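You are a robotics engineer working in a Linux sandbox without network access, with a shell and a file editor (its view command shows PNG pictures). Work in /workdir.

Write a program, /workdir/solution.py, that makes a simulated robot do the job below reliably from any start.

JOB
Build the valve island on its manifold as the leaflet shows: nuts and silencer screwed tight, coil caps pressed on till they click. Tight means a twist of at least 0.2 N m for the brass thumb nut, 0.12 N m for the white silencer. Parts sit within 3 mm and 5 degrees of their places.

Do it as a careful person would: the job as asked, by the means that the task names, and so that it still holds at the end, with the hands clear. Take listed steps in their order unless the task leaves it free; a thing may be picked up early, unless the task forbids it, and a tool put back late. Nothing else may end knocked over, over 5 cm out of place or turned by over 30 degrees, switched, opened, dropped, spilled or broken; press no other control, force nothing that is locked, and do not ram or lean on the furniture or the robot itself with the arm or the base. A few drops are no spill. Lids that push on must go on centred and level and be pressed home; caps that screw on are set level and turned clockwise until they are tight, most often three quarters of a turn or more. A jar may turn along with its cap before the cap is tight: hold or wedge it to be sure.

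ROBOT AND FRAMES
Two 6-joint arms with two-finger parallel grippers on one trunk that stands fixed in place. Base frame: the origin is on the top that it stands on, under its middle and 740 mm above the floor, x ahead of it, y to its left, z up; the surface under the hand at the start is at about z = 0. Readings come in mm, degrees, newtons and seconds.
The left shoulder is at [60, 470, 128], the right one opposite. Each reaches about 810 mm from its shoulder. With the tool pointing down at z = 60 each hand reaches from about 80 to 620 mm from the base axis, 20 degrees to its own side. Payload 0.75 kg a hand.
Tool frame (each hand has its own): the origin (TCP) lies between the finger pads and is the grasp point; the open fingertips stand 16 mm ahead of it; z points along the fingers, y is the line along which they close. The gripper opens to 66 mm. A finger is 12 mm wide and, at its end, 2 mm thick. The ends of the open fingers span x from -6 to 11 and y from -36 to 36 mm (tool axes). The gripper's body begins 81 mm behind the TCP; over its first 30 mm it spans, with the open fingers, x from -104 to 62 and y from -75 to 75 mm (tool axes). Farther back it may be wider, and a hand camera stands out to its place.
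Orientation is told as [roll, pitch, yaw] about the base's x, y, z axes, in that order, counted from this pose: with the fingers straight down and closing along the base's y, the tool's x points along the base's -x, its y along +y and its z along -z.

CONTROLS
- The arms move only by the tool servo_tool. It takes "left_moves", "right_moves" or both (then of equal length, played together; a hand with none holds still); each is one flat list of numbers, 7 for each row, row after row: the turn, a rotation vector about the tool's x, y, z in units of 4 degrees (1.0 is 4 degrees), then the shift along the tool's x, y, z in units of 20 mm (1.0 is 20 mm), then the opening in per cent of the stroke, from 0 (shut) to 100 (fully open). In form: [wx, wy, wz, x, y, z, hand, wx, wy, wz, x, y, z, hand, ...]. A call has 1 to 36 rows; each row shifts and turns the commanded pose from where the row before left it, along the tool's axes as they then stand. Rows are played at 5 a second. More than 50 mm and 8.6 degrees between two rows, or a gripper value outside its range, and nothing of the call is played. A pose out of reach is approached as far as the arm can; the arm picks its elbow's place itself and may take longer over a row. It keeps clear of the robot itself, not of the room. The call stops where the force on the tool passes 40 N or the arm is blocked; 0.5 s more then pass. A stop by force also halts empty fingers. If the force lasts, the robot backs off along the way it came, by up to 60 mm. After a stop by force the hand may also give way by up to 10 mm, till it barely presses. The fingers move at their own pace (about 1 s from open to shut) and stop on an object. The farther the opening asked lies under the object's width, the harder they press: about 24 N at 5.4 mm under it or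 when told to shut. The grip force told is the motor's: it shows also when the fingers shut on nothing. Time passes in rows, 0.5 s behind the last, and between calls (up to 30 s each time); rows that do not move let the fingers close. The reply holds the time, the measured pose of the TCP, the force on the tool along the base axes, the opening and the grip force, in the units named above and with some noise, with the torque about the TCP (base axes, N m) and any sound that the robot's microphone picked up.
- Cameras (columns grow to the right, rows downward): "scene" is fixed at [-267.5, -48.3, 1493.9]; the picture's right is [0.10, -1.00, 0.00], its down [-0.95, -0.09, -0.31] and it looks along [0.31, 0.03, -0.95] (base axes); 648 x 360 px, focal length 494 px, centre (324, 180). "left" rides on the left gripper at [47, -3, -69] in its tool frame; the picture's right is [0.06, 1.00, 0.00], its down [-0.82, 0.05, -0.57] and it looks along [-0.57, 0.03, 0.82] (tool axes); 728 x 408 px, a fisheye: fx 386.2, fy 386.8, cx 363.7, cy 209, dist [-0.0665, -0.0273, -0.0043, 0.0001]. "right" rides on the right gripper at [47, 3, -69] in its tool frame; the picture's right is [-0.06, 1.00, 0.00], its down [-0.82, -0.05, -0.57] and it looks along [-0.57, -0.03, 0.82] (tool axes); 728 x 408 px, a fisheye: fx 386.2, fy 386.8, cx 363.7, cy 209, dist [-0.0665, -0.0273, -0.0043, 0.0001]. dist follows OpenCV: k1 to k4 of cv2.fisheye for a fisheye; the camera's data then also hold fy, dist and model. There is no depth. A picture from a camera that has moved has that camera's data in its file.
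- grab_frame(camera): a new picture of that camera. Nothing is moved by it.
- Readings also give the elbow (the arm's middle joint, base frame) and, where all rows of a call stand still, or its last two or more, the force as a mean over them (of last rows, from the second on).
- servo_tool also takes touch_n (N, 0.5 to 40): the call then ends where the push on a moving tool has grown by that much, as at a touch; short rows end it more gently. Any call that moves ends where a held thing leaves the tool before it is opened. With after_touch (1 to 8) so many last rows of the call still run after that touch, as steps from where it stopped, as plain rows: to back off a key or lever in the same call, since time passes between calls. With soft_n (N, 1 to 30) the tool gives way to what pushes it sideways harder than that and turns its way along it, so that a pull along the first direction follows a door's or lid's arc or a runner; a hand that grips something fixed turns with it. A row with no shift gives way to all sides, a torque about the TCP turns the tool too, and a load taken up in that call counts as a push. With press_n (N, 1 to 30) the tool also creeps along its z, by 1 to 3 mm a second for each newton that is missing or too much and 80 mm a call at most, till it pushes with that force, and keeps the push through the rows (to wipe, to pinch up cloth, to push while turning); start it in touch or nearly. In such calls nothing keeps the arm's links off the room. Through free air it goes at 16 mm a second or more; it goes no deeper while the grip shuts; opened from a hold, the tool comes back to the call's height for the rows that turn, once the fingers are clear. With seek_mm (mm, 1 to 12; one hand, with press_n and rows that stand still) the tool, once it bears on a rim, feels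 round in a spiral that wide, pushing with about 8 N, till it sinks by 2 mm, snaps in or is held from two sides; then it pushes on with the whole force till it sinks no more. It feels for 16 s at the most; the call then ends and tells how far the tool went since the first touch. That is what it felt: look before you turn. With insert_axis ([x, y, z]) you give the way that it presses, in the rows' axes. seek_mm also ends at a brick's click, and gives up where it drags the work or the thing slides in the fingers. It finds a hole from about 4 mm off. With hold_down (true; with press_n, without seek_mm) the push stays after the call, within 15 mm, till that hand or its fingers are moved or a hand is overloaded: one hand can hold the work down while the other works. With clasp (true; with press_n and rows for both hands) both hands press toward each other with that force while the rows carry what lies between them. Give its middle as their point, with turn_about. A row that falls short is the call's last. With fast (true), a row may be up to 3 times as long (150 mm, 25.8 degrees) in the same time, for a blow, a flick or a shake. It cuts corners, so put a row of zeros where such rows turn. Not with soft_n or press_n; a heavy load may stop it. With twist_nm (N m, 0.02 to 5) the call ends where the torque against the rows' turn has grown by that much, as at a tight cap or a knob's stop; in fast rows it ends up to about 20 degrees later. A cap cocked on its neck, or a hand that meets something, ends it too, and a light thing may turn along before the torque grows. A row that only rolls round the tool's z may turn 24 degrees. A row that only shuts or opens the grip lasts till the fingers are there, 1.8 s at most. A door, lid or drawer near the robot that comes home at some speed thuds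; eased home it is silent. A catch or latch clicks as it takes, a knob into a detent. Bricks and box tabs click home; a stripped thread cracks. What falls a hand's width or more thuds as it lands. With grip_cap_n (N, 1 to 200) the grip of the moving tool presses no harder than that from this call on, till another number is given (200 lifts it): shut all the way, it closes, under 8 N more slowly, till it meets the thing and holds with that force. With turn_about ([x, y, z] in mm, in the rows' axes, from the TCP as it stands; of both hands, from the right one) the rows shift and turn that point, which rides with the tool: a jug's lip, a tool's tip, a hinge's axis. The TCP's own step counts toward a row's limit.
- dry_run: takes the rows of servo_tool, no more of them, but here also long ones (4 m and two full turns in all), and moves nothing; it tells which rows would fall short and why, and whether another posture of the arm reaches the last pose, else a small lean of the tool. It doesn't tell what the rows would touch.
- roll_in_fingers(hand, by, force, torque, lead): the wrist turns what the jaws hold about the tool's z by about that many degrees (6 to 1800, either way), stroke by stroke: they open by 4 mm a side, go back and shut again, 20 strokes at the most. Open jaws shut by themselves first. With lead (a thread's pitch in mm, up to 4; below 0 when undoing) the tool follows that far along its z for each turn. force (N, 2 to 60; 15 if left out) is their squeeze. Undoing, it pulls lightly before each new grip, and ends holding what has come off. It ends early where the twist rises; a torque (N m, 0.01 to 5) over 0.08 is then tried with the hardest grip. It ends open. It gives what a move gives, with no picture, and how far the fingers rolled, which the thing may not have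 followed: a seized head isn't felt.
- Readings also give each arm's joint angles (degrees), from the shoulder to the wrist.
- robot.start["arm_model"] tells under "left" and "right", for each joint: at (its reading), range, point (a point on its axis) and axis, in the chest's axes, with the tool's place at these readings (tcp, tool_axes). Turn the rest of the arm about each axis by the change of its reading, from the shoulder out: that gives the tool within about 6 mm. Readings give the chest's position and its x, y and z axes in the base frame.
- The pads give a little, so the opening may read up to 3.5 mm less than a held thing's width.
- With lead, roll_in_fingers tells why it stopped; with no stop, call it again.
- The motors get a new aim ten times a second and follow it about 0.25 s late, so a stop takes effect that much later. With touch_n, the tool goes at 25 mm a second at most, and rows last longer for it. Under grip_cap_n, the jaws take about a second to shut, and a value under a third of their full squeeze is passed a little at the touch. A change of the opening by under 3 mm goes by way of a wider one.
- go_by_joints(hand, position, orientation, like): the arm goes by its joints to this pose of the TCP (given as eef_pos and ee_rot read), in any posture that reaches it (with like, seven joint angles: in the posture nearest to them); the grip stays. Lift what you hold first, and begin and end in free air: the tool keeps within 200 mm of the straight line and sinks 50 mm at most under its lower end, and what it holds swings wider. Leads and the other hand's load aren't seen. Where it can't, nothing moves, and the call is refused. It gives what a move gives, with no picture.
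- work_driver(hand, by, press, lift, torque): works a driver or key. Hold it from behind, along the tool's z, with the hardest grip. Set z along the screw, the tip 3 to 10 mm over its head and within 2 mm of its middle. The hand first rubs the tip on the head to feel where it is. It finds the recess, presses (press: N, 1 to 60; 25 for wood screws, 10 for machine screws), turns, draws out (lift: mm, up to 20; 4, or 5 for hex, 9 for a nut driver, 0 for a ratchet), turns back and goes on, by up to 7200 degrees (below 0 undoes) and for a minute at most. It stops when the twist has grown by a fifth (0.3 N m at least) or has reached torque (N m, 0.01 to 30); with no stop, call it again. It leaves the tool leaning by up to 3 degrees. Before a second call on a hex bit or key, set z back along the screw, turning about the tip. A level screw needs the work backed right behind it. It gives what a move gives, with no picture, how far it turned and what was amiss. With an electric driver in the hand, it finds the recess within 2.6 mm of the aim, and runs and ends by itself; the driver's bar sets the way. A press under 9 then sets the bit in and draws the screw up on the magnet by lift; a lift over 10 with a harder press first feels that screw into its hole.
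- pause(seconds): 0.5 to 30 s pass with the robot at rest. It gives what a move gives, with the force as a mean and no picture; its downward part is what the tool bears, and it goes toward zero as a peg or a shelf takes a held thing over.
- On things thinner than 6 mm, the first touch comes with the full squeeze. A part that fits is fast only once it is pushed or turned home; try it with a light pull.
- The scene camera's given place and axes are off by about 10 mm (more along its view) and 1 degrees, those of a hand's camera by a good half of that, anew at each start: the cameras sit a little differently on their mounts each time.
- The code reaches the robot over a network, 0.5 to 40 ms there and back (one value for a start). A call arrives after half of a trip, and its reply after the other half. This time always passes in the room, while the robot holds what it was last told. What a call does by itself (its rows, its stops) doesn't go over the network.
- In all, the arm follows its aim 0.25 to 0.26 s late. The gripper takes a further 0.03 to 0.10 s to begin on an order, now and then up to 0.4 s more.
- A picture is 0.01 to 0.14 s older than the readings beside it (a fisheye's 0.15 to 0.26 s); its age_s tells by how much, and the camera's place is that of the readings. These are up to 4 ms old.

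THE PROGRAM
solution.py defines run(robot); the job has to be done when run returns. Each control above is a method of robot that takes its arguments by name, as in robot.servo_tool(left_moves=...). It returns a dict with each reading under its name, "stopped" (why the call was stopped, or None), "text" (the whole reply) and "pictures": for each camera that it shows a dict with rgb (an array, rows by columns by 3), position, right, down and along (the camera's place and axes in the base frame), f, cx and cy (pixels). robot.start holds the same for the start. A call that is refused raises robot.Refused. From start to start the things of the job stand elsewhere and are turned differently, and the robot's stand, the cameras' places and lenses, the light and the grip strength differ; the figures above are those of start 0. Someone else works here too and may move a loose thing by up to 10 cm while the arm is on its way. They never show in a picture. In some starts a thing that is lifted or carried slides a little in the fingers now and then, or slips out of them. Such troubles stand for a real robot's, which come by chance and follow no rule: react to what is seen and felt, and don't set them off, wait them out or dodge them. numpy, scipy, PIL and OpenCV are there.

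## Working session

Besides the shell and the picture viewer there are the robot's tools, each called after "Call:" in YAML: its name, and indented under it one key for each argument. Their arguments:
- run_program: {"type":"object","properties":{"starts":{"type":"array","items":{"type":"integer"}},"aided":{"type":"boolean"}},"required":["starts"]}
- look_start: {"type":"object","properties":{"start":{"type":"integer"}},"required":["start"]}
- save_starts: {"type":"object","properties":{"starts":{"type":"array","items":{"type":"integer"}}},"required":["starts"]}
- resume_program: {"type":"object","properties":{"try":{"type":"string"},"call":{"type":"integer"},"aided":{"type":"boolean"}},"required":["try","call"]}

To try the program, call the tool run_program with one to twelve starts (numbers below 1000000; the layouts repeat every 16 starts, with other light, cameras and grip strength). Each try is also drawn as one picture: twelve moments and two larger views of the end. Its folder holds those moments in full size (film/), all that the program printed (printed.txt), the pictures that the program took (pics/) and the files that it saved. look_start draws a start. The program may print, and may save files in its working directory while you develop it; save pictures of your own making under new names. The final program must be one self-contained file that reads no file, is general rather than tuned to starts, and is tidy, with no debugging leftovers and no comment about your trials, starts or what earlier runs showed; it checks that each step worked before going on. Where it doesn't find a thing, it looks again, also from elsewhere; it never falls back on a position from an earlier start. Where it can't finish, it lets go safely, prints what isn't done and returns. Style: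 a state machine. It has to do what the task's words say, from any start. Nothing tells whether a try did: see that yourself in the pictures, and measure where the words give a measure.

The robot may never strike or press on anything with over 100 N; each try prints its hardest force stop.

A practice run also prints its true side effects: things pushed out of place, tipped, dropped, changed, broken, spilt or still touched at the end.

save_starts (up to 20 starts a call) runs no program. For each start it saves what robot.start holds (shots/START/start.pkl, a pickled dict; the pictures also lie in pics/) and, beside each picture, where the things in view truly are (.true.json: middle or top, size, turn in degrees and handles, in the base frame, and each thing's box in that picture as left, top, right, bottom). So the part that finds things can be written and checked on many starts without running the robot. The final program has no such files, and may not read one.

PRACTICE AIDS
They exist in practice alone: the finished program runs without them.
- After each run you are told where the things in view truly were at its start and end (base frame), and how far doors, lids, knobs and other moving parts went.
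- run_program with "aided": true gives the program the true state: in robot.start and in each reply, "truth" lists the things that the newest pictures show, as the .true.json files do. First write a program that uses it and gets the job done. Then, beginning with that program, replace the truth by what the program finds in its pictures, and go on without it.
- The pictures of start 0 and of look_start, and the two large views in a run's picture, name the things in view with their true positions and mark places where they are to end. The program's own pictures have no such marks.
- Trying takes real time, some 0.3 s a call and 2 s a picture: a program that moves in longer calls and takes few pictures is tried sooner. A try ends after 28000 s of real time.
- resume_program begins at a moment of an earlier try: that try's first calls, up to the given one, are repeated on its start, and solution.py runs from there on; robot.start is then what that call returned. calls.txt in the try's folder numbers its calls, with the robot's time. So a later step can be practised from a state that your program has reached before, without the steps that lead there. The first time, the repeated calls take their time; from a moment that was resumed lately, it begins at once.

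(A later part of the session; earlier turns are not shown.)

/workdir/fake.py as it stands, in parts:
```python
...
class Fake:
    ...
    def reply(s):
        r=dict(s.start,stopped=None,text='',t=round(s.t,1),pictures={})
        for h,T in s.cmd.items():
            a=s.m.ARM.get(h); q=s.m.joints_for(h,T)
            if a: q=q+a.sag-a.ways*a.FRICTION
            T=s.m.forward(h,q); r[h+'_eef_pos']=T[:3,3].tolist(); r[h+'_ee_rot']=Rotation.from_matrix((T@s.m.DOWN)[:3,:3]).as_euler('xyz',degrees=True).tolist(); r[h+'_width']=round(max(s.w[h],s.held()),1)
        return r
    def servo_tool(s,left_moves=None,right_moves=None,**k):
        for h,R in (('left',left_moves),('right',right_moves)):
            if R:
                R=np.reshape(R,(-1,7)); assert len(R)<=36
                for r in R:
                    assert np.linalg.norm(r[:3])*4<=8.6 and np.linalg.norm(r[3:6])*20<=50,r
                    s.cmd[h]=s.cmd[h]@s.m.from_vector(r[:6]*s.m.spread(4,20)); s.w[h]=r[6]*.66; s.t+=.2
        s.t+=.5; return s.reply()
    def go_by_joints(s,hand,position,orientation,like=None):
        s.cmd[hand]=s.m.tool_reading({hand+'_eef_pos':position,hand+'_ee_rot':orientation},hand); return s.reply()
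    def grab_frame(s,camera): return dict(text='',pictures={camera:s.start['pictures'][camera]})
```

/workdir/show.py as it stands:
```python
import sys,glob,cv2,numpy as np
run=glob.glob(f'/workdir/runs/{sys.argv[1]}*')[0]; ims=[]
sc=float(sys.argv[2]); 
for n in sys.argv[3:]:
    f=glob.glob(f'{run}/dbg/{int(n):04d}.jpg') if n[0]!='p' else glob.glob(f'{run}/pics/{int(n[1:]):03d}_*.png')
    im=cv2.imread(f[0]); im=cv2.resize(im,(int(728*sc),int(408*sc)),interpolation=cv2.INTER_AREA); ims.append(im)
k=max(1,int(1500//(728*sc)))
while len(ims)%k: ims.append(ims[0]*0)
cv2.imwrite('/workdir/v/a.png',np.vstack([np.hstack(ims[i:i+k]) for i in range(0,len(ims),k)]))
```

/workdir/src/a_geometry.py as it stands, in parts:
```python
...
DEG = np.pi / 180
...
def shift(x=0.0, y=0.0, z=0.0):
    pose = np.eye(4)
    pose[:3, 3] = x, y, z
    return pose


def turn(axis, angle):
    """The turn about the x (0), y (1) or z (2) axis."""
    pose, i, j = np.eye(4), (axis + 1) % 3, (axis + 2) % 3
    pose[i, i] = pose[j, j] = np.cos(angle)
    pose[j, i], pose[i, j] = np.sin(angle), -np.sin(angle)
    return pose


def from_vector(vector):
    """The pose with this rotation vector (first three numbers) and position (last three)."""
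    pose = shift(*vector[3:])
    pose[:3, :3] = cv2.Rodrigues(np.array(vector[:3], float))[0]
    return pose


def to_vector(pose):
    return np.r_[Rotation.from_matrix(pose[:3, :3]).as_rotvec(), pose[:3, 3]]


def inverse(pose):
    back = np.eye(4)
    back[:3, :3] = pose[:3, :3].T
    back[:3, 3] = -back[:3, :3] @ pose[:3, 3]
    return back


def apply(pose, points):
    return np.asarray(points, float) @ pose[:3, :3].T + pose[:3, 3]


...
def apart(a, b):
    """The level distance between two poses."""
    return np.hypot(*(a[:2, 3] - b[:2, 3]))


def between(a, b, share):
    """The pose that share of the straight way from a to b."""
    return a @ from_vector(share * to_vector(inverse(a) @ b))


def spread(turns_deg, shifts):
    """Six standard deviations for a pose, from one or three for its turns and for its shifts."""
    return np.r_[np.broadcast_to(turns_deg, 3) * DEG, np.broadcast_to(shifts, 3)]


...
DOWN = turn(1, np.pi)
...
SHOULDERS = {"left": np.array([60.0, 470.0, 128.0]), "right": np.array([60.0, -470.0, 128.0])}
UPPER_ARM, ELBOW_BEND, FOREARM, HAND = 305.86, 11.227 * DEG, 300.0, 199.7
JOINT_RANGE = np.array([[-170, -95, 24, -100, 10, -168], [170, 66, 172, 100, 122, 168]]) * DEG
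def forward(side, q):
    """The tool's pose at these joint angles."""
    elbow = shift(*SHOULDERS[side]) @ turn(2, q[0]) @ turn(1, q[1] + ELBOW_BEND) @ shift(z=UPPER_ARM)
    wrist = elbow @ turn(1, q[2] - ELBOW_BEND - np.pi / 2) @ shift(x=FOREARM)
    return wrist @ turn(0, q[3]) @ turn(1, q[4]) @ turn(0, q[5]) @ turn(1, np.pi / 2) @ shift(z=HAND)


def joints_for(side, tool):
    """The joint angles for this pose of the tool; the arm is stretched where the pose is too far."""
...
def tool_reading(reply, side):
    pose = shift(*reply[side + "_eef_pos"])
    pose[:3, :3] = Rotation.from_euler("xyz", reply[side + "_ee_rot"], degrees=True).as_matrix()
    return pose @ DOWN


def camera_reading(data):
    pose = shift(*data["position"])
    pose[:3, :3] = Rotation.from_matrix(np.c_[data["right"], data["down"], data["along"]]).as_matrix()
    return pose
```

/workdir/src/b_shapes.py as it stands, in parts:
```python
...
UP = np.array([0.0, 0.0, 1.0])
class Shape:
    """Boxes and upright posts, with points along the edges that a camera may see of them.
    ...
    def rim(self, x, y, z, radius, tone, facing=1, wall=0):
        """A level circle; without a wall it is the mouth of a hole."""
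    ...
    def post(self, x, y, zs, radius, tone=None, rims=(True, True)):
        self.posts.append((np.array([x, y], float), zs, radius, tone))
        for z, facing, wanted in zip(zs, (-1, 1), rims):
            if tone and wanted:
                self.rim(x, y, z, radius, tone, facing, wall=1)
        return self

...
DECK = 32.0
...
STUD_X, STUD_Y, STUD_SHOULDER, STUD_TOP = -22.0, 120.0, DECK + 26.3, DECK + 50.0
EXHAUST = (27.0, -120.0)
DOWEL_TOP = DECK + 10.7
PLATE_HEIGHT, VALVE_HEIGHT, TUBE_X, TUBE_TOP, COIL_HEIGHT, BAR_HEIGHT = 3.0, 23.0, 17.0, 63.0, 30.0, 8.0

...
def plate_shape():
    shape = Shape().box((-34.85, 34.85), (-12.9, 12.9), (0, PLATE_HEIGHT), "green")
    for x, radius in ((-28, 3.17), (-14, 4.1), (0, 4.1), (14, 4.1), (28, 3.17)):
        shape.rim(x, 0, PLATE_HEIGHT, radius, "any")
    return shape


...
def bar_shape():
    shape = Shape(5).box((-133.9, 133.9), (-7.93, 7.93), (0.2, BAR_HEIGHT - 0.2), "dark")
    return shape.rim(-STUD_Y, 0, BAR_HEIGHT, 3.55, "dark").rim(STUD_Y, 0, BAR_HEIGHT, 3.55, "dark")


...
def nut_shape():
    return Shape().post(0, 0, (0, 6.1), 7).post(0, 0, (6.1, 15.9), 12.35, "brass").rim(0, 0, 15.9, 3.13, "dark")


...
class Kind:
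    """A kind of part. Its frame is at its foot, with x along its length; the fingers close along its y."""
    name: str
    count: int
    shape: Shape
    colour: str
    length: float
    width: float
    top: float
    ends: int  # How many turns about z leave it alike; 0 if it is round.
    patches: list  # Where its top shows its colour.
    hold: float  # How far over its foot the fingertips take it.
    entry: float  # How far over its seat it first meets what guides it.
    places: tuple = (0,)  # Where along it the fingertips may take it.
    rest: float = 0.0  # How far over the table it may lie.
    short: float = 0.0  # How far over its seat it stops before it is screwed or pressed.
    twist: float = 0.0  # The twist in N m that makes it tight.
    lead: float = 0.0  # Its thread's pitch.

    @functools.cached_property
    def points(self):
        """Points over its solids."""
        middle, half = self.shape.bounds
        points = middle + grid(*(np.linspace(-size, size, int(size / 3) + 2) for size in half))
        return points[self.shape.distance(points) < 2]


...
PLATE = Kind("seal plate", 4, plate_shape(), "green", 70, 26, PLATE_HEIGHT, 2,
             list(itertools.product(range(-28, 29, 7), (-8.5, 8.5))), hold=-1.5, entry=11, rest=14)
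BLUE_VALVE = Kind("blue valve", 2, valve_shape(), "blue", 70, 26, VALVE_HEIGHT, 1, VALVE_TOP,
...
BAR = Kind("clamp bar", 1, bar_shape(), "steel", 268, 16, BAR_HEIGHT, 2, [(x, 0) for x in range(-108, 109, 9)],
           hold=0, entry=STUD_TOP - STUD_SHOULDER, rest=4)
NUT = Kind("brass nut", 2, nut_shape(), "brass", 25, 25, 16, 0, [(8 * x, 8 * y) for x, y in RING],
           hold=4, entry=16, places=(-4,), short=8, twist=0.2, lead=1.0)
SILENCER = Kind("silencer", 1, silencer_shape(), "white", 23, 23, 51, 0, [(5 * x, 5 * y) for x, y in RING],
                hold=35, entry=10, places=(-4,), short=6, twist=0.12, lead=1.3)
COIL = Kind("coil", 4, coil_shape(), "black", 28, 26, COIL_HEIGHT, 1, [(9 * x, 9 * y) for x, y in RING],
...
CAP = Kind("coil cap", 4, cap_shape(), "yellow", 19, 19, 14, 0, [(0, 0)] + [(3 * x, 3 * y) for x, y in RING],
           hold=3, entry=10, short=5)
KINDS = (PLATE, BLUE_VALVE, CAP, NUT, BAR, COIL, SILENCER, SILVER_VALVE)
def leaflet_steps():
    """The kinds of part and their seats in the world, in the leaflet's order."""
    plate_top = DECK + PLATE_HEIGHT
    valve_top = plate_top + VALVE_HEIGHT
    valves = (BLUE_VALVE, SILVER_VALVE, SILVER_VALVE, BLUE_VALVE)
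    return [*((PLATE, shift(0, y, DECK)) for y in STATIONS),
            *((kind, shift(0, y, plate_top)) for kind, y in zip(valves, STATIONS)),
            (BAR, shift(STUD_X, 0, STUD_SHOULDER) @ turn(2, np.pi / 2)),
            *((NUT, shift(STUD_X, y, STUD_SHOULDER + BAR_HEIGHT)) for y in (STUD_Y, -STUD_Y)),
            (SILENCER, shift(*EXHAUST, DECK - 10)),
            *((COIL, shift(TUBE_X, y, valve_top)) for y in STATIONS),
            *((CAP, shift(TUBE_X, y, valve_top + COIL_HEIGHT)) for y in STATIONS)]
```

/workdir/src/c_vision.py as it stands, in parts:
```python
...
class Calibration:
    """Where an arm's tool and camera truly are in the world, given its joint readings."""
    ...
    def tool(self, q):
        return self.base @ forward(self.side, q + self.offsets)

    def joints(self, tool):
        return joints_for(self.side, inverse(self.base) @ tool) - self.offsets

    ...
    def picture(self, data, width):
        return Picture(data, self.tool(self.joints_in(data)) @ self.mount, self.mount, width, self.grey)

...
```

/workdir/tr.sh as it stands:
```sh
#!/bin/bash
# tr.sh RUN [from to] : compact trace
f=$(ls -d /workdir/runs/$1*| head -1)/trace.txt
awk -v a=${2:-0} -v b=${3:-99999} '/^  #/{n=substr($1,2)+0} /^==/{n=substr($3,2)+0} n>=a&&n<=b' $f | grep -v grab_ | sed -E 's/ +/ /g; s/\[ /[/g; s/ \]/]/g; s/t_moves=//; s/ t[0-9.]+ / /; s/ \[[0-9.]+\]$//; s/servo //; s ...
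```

```bash
cd /workdir; W=210 ./tr.sh 014_start1 78 102 | grep "fit clamp"; python3 show.py 014_start1 1 72 80 84 86 89 98
```

```text
 fit clamp bar s0.08 n49 at [-22.23 -0.66 94.38 -90.12] tilt 0.6 d [-0.01 0.02 0.09 0. 0.45 -0.09]
 fit clamp bar s0.12 n85 at [-22.45 -7.04 87.62 -90.6] tilt 9.5 d [-0.01 -0.12 -0.32 0.05 0.23 0.09]
 fit clamp bar s0.10 n84 at [-22.86 -3.91 87.68 -90.36] tilt 4.6 d [0. -0.08 -0.12 0.08 -0.16 0.19]
 fit clamp bar s0.08 n49 at [-21.37 0.73 82.34 -90.15] tilt 0.2 d [-0.01 -0.02 -0.09 -0. 0.42 -0.08]
 fit clamp bar s0.15 n84 at [-22.05 -3.96 76.43 -90.29] tilt 4.7 d [0.01 -0.13 -0.23 0.14 -0.31 0.32]
 fit clamp bar s0.17 n84 at [-22.15 -1.41 83.97 -90.33] tilt 9.8 d [0.01 -0.07 -0.26 0.04 -0.38 0.11]
 fit clamp bar s0.08 n83 at [-17.21 -1.77 71.46 -90.34] tilt 10.9 d [0.01 0.04 -0.04 -0.05 -0.36 -0.06]
 fit clamp bar s0.16 n45 at [-16.62 -1.61 74.74 -90.45] tilt 1.0 d [-0.01 -0.02 -0.02 -0. 0.27 0.]
 fit clamp bar s0.07 n82 at [-17.12 -0.38 72.16 -90.47] tilt 10.8 d [0.01 0.01 -0.16 -0.05 -0.25 -0.09]
 fit clamp bar s0.02 n44 at [-21.2 -1.1 106.89 -90.44] tilt 0.8 d [-0. -0. -0.02 -0. 0.2 -0.04]
 fit clamp bar s0.12 n84 at [-21.15 -3.85 99.51 -90.28] tilt 10.7 d [-0. 0.01 0.07 -0. 0.16 -0.03]
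 fit clamp bar s0.07 n46 at [-21.31 -1.78 105.49 -90.49] tilt 0.8 d [-0. -0.01 -0.07 -0. 0.07 -0.03]
 fit clamp bar s0.10 n84 at [-22.22 0.07 80.13 -89.96] tilt 0.4 d [-0. -0.07 -0.06 0.09 0.22 0.14]
 fit clamp bar s0.09 n87 at [-22.52 -5.55 81.88 -89.9] tilt 10.3 d [-0. -0.11 -0.03 0.07 -0.16 0.32]
 fit clamp bar s0.09 n83 at [-22.5 6.6 84.81 -89.77] tilt 5.5 d [-0. 0.06 0.11 -0.05 0.06 -0.13]
 fit clamp bar s0.09 n84 at [-27.8 -5.29 55.22 -90.69] tilt 1.5 d [0.01 0.06 0.22 -0.05 -0.16 -0.04]
 fit clamp bar s0.13 n84 at [-27.77 -3.48 57.87 -90.88] tilt 5.4 d [0.01 0.06 -0.11 -0.06 -0.06 -0.25]
 fit clamp bar s0.07 n85 at [-27.47 -7.79 49.34 -90.85] tilt 1.5 d [0.01 -0.01 0.06 0.02 0.01 0.06]
 fit clamp bar s0.25 n76 at [-22.27 0.36 58.27 -90.24] tilt 0.3 d [-0. -0.34 -0.23 0.11 0. 0.13]
 fit clamp bar s0.19 n78 at [-20.03 1.98 56.64 -90.37] tilt 0.1 d [0.02 0.06 -0.36 -0.01 -0.01 0.01]
```

View /workdir/v/a.png

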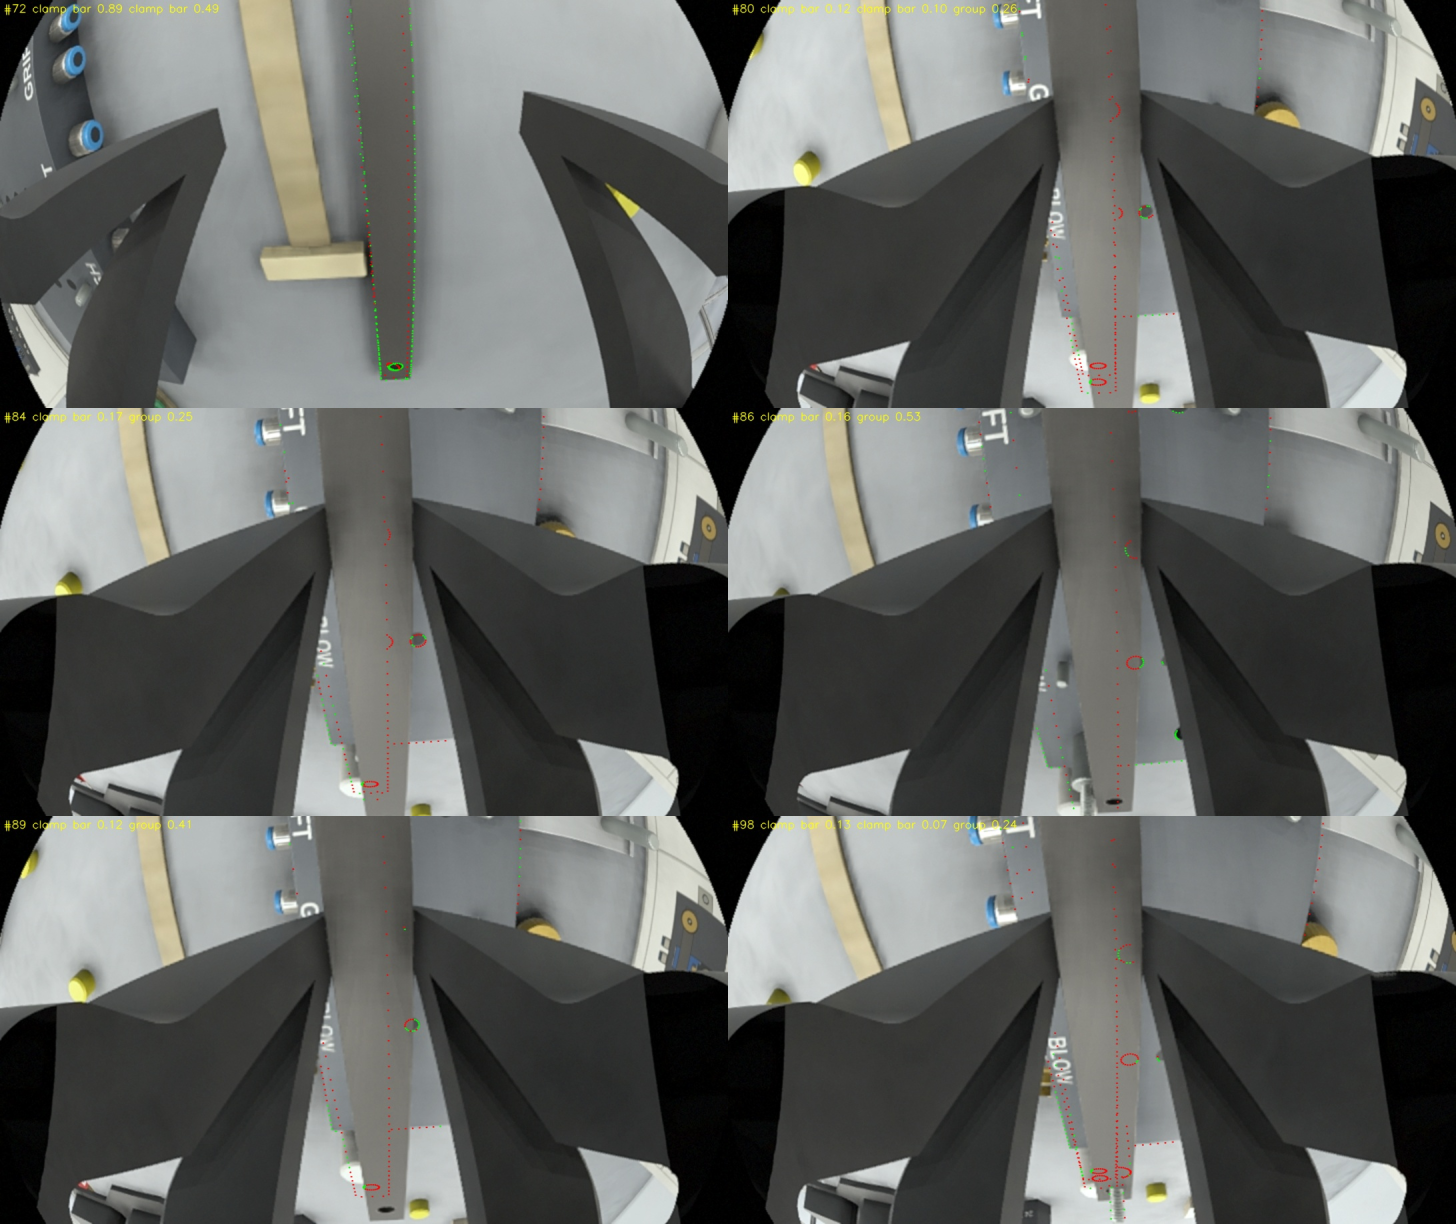

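```bash
cd /workdir; for r in 014_start5 014_start6 013_start1; do W=170 ./tr.sh $r 68 | grep -A3 "^== check" | grep -v "^--"; done; W=170 ./tr.sh 014_start5 150 200 | tail -42
```

```text
== check @125 seal plate[0. 72.] part [-0.03 72.71 32.31 -0.04]
 fit group s0.89 n366 at [-0.4 0.75 0.14 0.02] tilt 0.0 d [0.03 0.03 0.02 -0.4 0.75 0.14]
 fit seal plate s0.98 n315 at [-0.16 72.78 32.74 -0.] tilt 0.2 d [0.1 0.16 -0.02 0.24 0.04 0.57]
 fit seal plate s0.98 n315 at [-0.18 72.77 32.78 0.01] tilt 0.2 d [0.05 0.17 -0.02 0.23 0.04 -0.15]
== check @147 blue valve[0. 72.] part [-0.23 72.18 36.02 0.06]
 fit group s0.87 n371 at [-0.1 0.87 0.01 0.03] tilt 0.1 d [0.04 0.04 0.03 -0.1 0.87 0.01]
 fit blue valve s0.87 n409 at [-0.29 72.23 36.64 0.09] tilt 0.2 d [-0.05 0.15 0.05 -0.18 -0.61 1.58]
 fit blue valve s0.87 n409 at [-0.36 72.2 36.73 0.08] tilt 0.3 d [-0.11 0.22 0.05 -0.25 0.1 0.17]
== check @172 coil[17. 72.] part [17.17 72.38 58.1 0.66]
 fit group s0.86 n470 at [-0.27 0.95 -0.11 0.06] tilt 0.1 d [0.07 0.02 0.06 -0.27 0.95 -0.11]
 fit coil s0.65 n371 at [17. 72.52 58.46 0.65] tilt 0.5 d [0.18 -0.41 0.59 0.33 -0.37 0.49]
 fit coil s0.68 n369 at [17.17 72.47 58.27 0.62] tilt 0.6 d [0.03 -0.59 0.56 -0.24 0.32 1.05]
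== check @194 coil cap[17. 72.] part [18.34 70.32 88.47 -60.4]
 fit group s0.78 n761 at [-0.29 0.95 -0.13 0.05] tilt 0.1 d [0.05 0.03 0.05 -0.29 0.95 -0.13]
 fit coil cap s0.92 n162 at [17.32 72.43 89.2 -59.95] tilt 0.8 d [-0.79 0.14 0. 0.71 0.31 1.28]
 fit coil cap s0.92 n162 at [17.05 72.4 89.81 -59.95] tilt 0.8 d [-0.76 0.05 -0. -0.05 0.44 -1.11]
== check @148 seal plate[0. -72.] part [-0.85 -72.72 32.2 0.08]
 fit group s0.90 n264 at [-0.36 -0.47 -0.3 0.03] tilt 0.0 d [0. 0.03 0.03 -0.36 -0.47 -0.3]
 fit seal plate s1.00 n289 at [-1.2 -73.06 32.08 0.04] tilt 0.1 d [0.04 0.05 0.02 -0.89 -0.59 0.39]
 fit seal plate s0.99 n289 at [-1.2 -73.06 32.09 0.04] tilt 0.1 d [0.06 0.06 0.01 -0.14 0.16 0.39]
== check @172 blue valve[0. -72.] part [1.31 -72.11 37.84 -0.19]
 fit group s0.92 n315 at [-0.34 -0.33 -0.11 -0.01] tilt 0.1 d [-0.04 -0.03 -0.01 -0.34 -0.33 -0.11]
 fit blue valve s0.86 n257 at [0.06 -72.64 35.89 0.05] tilt 0.1 d [-0.01 -0.07 0.06 0.42 -0.34 0.95]
 fit blue valve s0.87 n257 at [-0.06 -72.73 35.68 0.12] tilt 0.1 d [-0.06 0.01 0.13 1.05 0.33 1.49]
 #177 l 9 [114. 98.5 34.4] e[-0. -1. -0.1] w35.1 g0.1 F[1.3, -1.1, 2.5]
 landed [114.03 99.51 34.49] [0.12 -0.22 -0.17 0.91 -0.51 0.07] sag [-0.18 1.55 -0.26 0.12 0.41 -0.16]
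 #178 l 6 [113.9 99.1 19.2] e[-0.1 -0.4 0.7] w35.1 g0.1 F[0.4, -0.6, 2.0]
 #179 l 4 [113.7 99.8 16.9] e[-0.3 0.3 -1.6] w17.7 g32.6 F[-3.8, 2.6, 2.6]
 #180 l 6 [114.2 99.3 41.5] e[0.2 -0.2 -2.] w17.7 g33.4 F[3.0, -2.0, -2.5]
== mount @180 coil cap[17. 72.] part [112.03 96.04 -0.51 -0.]
 #181 l 17 [20.7 72.6 131.4] e[-0.4 0.3 0.1] w17.7 g33.0 F[5.9, -7.2, 1.0]
 fit coil cap s0.88 n94 at [17.04 72.94 114.34 -59.79] tilt 0.5 d [-0.29 0.16 0. -0.26 0.37 0.15]
 fit coil cap s0.91 n93 at [16.99 72.94 114.4 -59.79] tilt 0.5 d [-0.3 0.16 0. -0.29 0.34 -0.49]
 fit coil cap s0.48 n90 at [16.44 72.49 114.72 -59.87] tilt 5.1 d [0.05 0.06 -0. 0.04 -0. 0.5]
 fit group s0.77 n812 at [-0.66 1.29 -0.24 0.07] tilt 0.1 d [0.05 -0.03 0.07 -0.66 1.29 -0.24]
 #183 l 8 [19.1 72.5 117.5] e[-0.9 -0.7 -0.1] w17.7 g32.7 F[0.5, 0.0, 2.7]
 #184 l 9 [19.2 73.9 117.5] e[-0.8 0.7 -0.1] w17.7 g33.1 F[0.2, -0.6, 1.9]
 #185 l 9 [19.8 73. 116.9] e[-0.2 -0.2 -0.7] w17.7 g32.8 F[1.1, -1.7, 1.9]
 landed [19.96 73.19 117.58] [-0.17 0.13 0.12 0.2 -0.24 0.67] sag [-0.25 1.45 -0.1 0.08 0.29 -0.26]
 #186 l 3 [20.3 72.7 111.3] e[0.3 -0.5 0.7] w17.7 g32.7 F[0.2, -1.3, 1.4]
 #187 l 4 [20.5 72.2 106.3] e[0.5 -1. 3.2] w17.7 g32.7 F[1.2, -1.8, 10.9] ['heard: snap']
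 fit coil cap s0.90 n94 at [16.96 72.28 89.3 -59.89] tilt 0.3 d [-0.29 0.13 0. -0.07 -0.16 0.16]
 fit coil cap s0.90 n94 at [16.96 72.28 89.3 -59.89] tilt 0.3 d [-0.29 0.13 0. -0.07 -0.16 0.16]
 fit coil cap s0.68 n95 at [19.88 72.32 86.57 -59.99] tilt 4.9 d [-0.21 0.09 0. 0.37 0.67 -1.3]
 fit group s0.77 n731 at [-0.4 0.87 -0.3 0.07] tilt 0.0 d [0.03 -0. 0.07 -0.4 0.87 -0.3]
== press @188 coil cap[17. 72.] part [112.03 96.04 -0.51 -0.]
 #189 l 10 press_n=15 [20.9 71.7 106.1] e[0.9 -1.5 3.1] w17.7 g33.1 F[-0.1, -0.2, 16.5]
 #190 l 10 press_n=25 [21.3 70.2 105.8] e[0.4 -1.5 -0.4] w17.7 g32.8 F[-5.7, 4.6, 25.7]
 fit coil cap s0.70 n91 at [18.43 69.5 88.62 -60.03] tilt 1.5 d [-0.09 0.14 -0. 0.49 0.35 -0.2]
 fit coil cap s0.71 n90 at [18.64 69.54 88.31 -60.03] tilt 1.5 d [-0.02 0.1 -0. 0.19 -0.06 0.17]
 fit coil cap s0.58 n90 at [16.34 69.54 90.2 -60.1] tilt 4.1 d [0.25 -0.03 0. -0.02 -0.49 0.67]
 #192 l 1 [21.3 71.1 105.8] e[-0. 0.9 0.1] w17.7 g33.1 F[-1.7, -0.1, 16.4]
 #193 l 3 [21.2 71.4 105.9] e[-0.1 1.2 0.2] w26.4 g0.1 F[-0.2, 1.4, -0.2]
 #194 l 5 [21.7 74.3 116.5] e[0.4 4. -12.3] w26.4 g0.0 F[-1.1, 1.0, -2.8]
== check @194 coil cap[17. 72.] part [18.34 70.32 88.47 -60.4]
 fit group s0.78 n761 at [-0.29 0.95 -0.13 0.05] tilt 0.1 d [0.05 0.03 0.05 -0.29 0.95 -0.13]
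 fit coil cap s0.92 n162 at [17.32 72.43 89.2 -59.95] tilt 0.8 d [-0.79 0.14 0. 0.71 0.31 1.28]
 fit coil cap s0.92 n162 at [17.05 72.4 89.81 -59.95] tilt 0.8 d [-0.76 0.05 -0. -0.05 0.44 -1.11]
== choose @195 seal plate[0. 24.] part [17.62 71.55 88. -59.95]
!! choose Trouble('no place to put the seal plate down')
== recover @195 seal plate[0. 24.] part [58.08 281.26 15.23 -0.16]
 #196 l 9 [23. 74.2 173.2] e[1.7 4. -15.6] w26.4 g0.0 F[0.4, -0.5, -3.8]
 #197 l 2 [22.8 73.9 173.7] e[1.5 3.7 -15.1] w65.6 g0.0 F[2.6, -3.4, -1.2]
== survey @198 seal plate[0. 24.] part [58.08 281.26 15.23 -0.16]
 #199 go_by l [22.8 73.5 188.2] e[1.5 3.3 -0.7] w65.6 g0.1 F[0.8, -0.4, -2.6]
 #200 l 11 [-101. 368. 271.7] e[-3.8 2.2 2.6] w65.6 g0.0 F[4.4, -1.5, 1.5]
```

```bash
cd /workdir; cp -r src src_014; python3 - <<'E'
import re
p='src/b_shapes.py'; s=open(p).read()
def rep(a,b,cnt=1):
    global s
    assert s.count(a)>=1,a
    s=s.replace(a,b)
rep("BAR_HEIGHT = 3.0, 23.0,","BAR_HEIGHT = 4.0, 23.0,")
rep('(-12.9, 12.9), (0, PLATE_HEIGHT), "green")','(-12.9, 12.9), (0.5, PLATE_HEIGHT - 0.5), "green")')
rep('shape.rim(x, 0, PLATE_HEIGHT, radius, "any")','shape.rim(x, 0, PLATE_HEIGHT - 0.5, radius, "any")')
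rep('(0.2, BAR_HEIGHT - 0.2), "dark")','(0.2, BAR_HEIGHT - 0.2), "any")')
rep('''    return shape.rim(-STUD_Y, 0, BAR_HEIGHT, 3.55, "dark").rim(STUD_Y, 0, BAR_HEIGHT, 3.55, "dark")''','''    return shape.rim(-STUD_Y, 0, BAR_HEIGHT, 3.55, "any").rim(STUD_Y, 0, BAR_HEIGHT, 3.55, "any")''')
rep('''    return Shape().post(0, 0, (0, 6.1), 7).post(0, 0, (6.1, 15.9), 12.35, "brass").rim(0, 0, 15.9, 3.13, "dark")''',
'''    shape = Shape().post(0, 0, (0, 6.5), 7).post(0, 0, (6.5, 15), 12.55, "brass", rims=(True, False))
    return shape.post(0, 0, (15, 15.8), 11.8).rim(0, 0, 15.8, 12.1, "any").rim(0, 0, 15.8, 3.35, "any")''')
rep('''    places: tuple = (0,)  # Where along it the fingertips may take it.
''','''    places: tuple = (0,)  # Where along it the fingertips may take it.
    leans: tuple = (0, -15, 15)  # The hand's pitches in degrees with which it can be fitted.
''')
rep('''    short: float = 0.0  # How far over its seat it stops before it is screwed or pressed.
    twist: float = 0.0  # The twist in N m that makes it tight.
    lead: float = 0.0  # Its thread's pitch.
''','''    short: float = 0.0  # How far over its seat it may stop before it is let go, screwed or pressed.
    twist: float = 0.0  # The twist in N m that makes it tight.
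    squeeze: float = 200.0  # The most that the fingers press while they turn it; they slip before its thread strips.
''')
rep("hold=-1.5, entry=11, rest=14)","hold=-1, entry=11, rest=14, short=3.5)")
rep("hold=0, entry=STUD_TOP - STUD_SHOULDER, rest=4)","hold=0.5, entry=STUD_TOP - DECK - PLATE_HEIGHT - VALVE_HEIGHT, leans=(-10,), rest=4)")
rep("hold=4, entry=16, places=(-4,), short=8, twist=0.2, lead=1.0)","hold=5, entry=15, places=(-4,), short=6, twist=0.2)")
rep("hold=35, entry=10, places=(-4,), short=6, twist=0.12, lead=1.3)","hold=35, entry=8, places=(-4,), short=3.5, twist=0.12, squeeze=20)")
rep("hold=3, entry=10, short=5)","hold=3, entry=10, short=3)")
rep('''(BAR, shift(STUD_X, 0, STUD_SHOULDER) @''','''(BAR, shift(STUD_X, 0, valve_top) @''')
rep("shift(STUD_X, y, STUD_SHOULDER + BAR_HEIGHT)","shift(STUD_X, y, valve_top + BAR_HEIGHT)")
rep("shift(*EXHAUST, DECK - 10)","shift(*EXHAUST, DECK - 8)")
open(p,'w').write(s)
E
cat > src/d_arm.py <<'E'
from c_vision import *


# ----------------------------------------------------------------------------------------------------- arms

class Trouble(Exception):
    """A step that did not work."""


class Arm:
    """One arm, moved by world poses. Its joints come to rest short of their aims, which is allowed for here."""

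    STROKE = 66.0
    FRICTION = np.array([0.1, 0.8, 0.35, 0.12, 0.15, 0.15]) * DEG

    def __init__(self, robot, side):
        self.robot, self.side, self.sounds = robot, side, ""
        mount = inverse(tool_reading(robot.start, side)) @ camera_reading(robot.start["pictures"][side])
        self.calibration = Calibration(side, mount)
        self.read(robot.start)
        self.opening, self.sag = self.STROKE, np.array([0, 1.05, 0.55, 0, -0.1, 0]) * DEG
        self.aim, self.goal, self.ways, self.aim_known = self.q, self.q, np.zeros(6), False

    def read(self, reply):
        self.reply, self.width = reply, reply[self.side + "_width"]
        self.q = joints_for(self.side, tool_reading(reply, self.side))
        self.sounds += str(reply.get("heard") or "")
        return reply

    @property
    def pose(self):
        return self.calibration.tool(self.q)

    @property
    def meant(self):
        """Where the tool was last sent."""
        return self.calibration.tool(self.goal)

    @property
    def twist(self):
        """The torque that the tool feels against a clockwise turn."""
        return -tool_reading(self.reply, self.side)[:3, 2] @ self.reply[self.side + "_ft_torque"]

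    @property
    def shoulder(self):
        return apply(self.calibration.base, SHOULDERS[self.side])

    def reaches(self, pose):
        q = self.calibration.joints(pose)
        return bool(((q > JOINT_RANGE[0]) & (q < JOINT_RANGE[1])).all())

    def radius(self, places):
        return np.linalg.norm((places - self.shoulder)[..., :2], axis=-1)

    def headroom(self, pose):
        """How far the tool can be lifted from this pose before the arm is stretched."""
        wrist = apply(inverse(self.calibration.base) @ pose, (0, 0, -HAND)) - SHOULDERS[self.side]
        return np.sqrt(max(601 ** 2 - wrist[:2] @ wrist[:2], 0)) - wrist[2]

    def look(self):
        self.data = self.robot.grab_frame(camera=self.side)["pictures"][self.side]
        return self.calibration.picture(self.data, self.width)

    def step(self, before, after):
        return to_vector(inverse(forward(self.side, before)) @ forward(self.side, after))

    def servo(self, moves, **options):
        rows = [[*np.round(move / spread(4, 20), 8), 100 * self.opening / self.STROKE] for move in moves]
        return self.read(self.robot.servo_tool(**{self.side + "_moves": np.ravel(rows).tolist()}, **options))

    def play(self, aims, **options):
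        """Sends these joint aims as rows of the tool."""
        moves = []
        for aim in aims:
            most = (23 if np.array_equal(aim[:5], self.aim[:5]) else 8) * DEG, 45
            count = 1 + int(np.max(np.linalg.norm(self.step(self.aim, aim).reshape(2, 3), axis=1) / most))
            moves += [self.step(*pair) for pair in itertools.pairwise(np.linspace(self.aim, aim, count + 1))]
            self.aim = aim
        for first in range(0, len(moves), 36):
            stopped = self.servo(moves[first:first + 36], **options)["stopped"]
            if stopped:
                self.name_aim()
                raise Trouble(stopped)

    def name_aim(self):
        """Sets the aim anew to where the tool rests; a stop or a search leaves it unknown."""
        self.aim, self.goal, self.ways = self.q - self.sag, self.q, np.zeros(6)
        pose = forward(self.side, self.aim) @ DOWN
        try:
            self.read(self.robot.go_by_joints(
                hand=self.side, position=pose[:3, 3].tolist(), like=self.reply[self.side + "_joint angles"],
                orientation=Rotation.from_matrix(pose[:3, :3]).as_euler("xyz", degrees=True).tolist()))
            self.aim_known = True
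        except self.robot.Refused:
            self.aim, self.aim_known = self.q, False

    def follow(self, poses, learn=0.0):
        """Goes through these poses, a row each. A move that ends in free air can learn how the joints sag."""
        self.follow_joints([self.calibration.joints(pose) for pose in poses], learn)

    def follow_joints(self, path, learn):
        start, aims = self.goal, [self.aim]
        for q in path:
            moving = np.abs(q - self.goal) > 0.04 * DEG
            self.ways = np.where(moving, np.sign(q - self.goal), self.ways)
            self.goal = np.where(moving, q, self.goal)
            aims.append(np.where(moving, q - self.sag + self.ways * self.FRICTION, aims[-1]))
        self.play(aims[1:] + aims[-1:])
        self.sag = self.sag + learn * self.aim_known * (self.q - self.goal) * (self.goal != start)

    def glide(self, goal, step=5.0):
        """Goes straight to a pose nearby, by step a row."""
        self.follow(straight_way(self.meant, goal, step))

    def lift(self, height, step=6.0):
        self.glide(shift(z=np.clip(self.headroom(self.meant), 0, height)) @ self.meant, step)

    def land(self, goal, tolerance, tries=4):
        """Comes down on the goal till it is that near sideways; every joint arrives the same way each time."""
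        swing, drop = np.array([0.45, 0, 0, -1.0, 0, 1.0]) * DEG, np.clip(self.headroom(goal), 6, 13)
        for _ in range(tries):
            path = [self.calibration.joints(shift(z=share * drop) @ goal) - aside * swing
                    for share, aside in ((1, 1), (1, 1), (0.77, 0.6), (0.54, 0.25), (0.35, 0), (0.15, 0), (0, 0))]
            rows = 1 + int(np.linalg.norm(self.meant[:3, 3] - goal[:3, 3] - drop * UP) / 12)
            self.follow_joints([*np.linspace(self.goal, path[0], rows + 1)[1:-1], *path], learn=0.6)
            if apart(self.pose, goal) < tolerance:
                return

    def relaxed(self):
        """Returns the aim that takes the load off what the tool touches, and makes it the goal."""
        self.goal, self.ways = self.q, np.zeros(6)
        return self.q - self.sag

    def grip(self, opening, rows=3, aim=None, **options):
        self.opening = float(np.clip(opening, 0, self.STROKE))
        self.play([self.aim if aim is None else aim] * rows, **options)

    def roll_to(self, angle):
        """Turns the last joint alone, and rests there."""
        self.goal = np.r_[self.goal[:5], angle]
        self.play([np.r_[self.aim[:5], angle]] * 3)

    def seek(self):
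        """Presses down lightly and feels round for a hole."""
        down = -tool_reading(self.reply, self.side)[2, :3]
        self.servo(np.zeros((4, 6)), press_n=12, seek_mm=4, insert_axis=down.tolist())
        self.name_aim()
E
python3 - <<'E'
p='/workdir/src/a_geometry.py'; s=open(p).read()
a=s.index('def between('); b=s.index('def spread(')
s=s[:a]+'''def straight_way(start, end, step):
    """The poses after start up to end, at most step mm and step degrees apart."""
    move = to_vector(inverse(start) @ end)
    count = 1 + int(max(np.linalg.norm(move[:3]) / DEG, np.linalg.norm(move[3:])) / step)
    return [start @ from_vector(move * k / count) for k in range(1, count + 1)]


'''+s[b:]
open(p,'w').write(s)
E
grep -n "between(" src/*.py
```

```text
src/e_plan.py:106:    return [between(start, end, k / count) for k in range(1, count + 1)]
```

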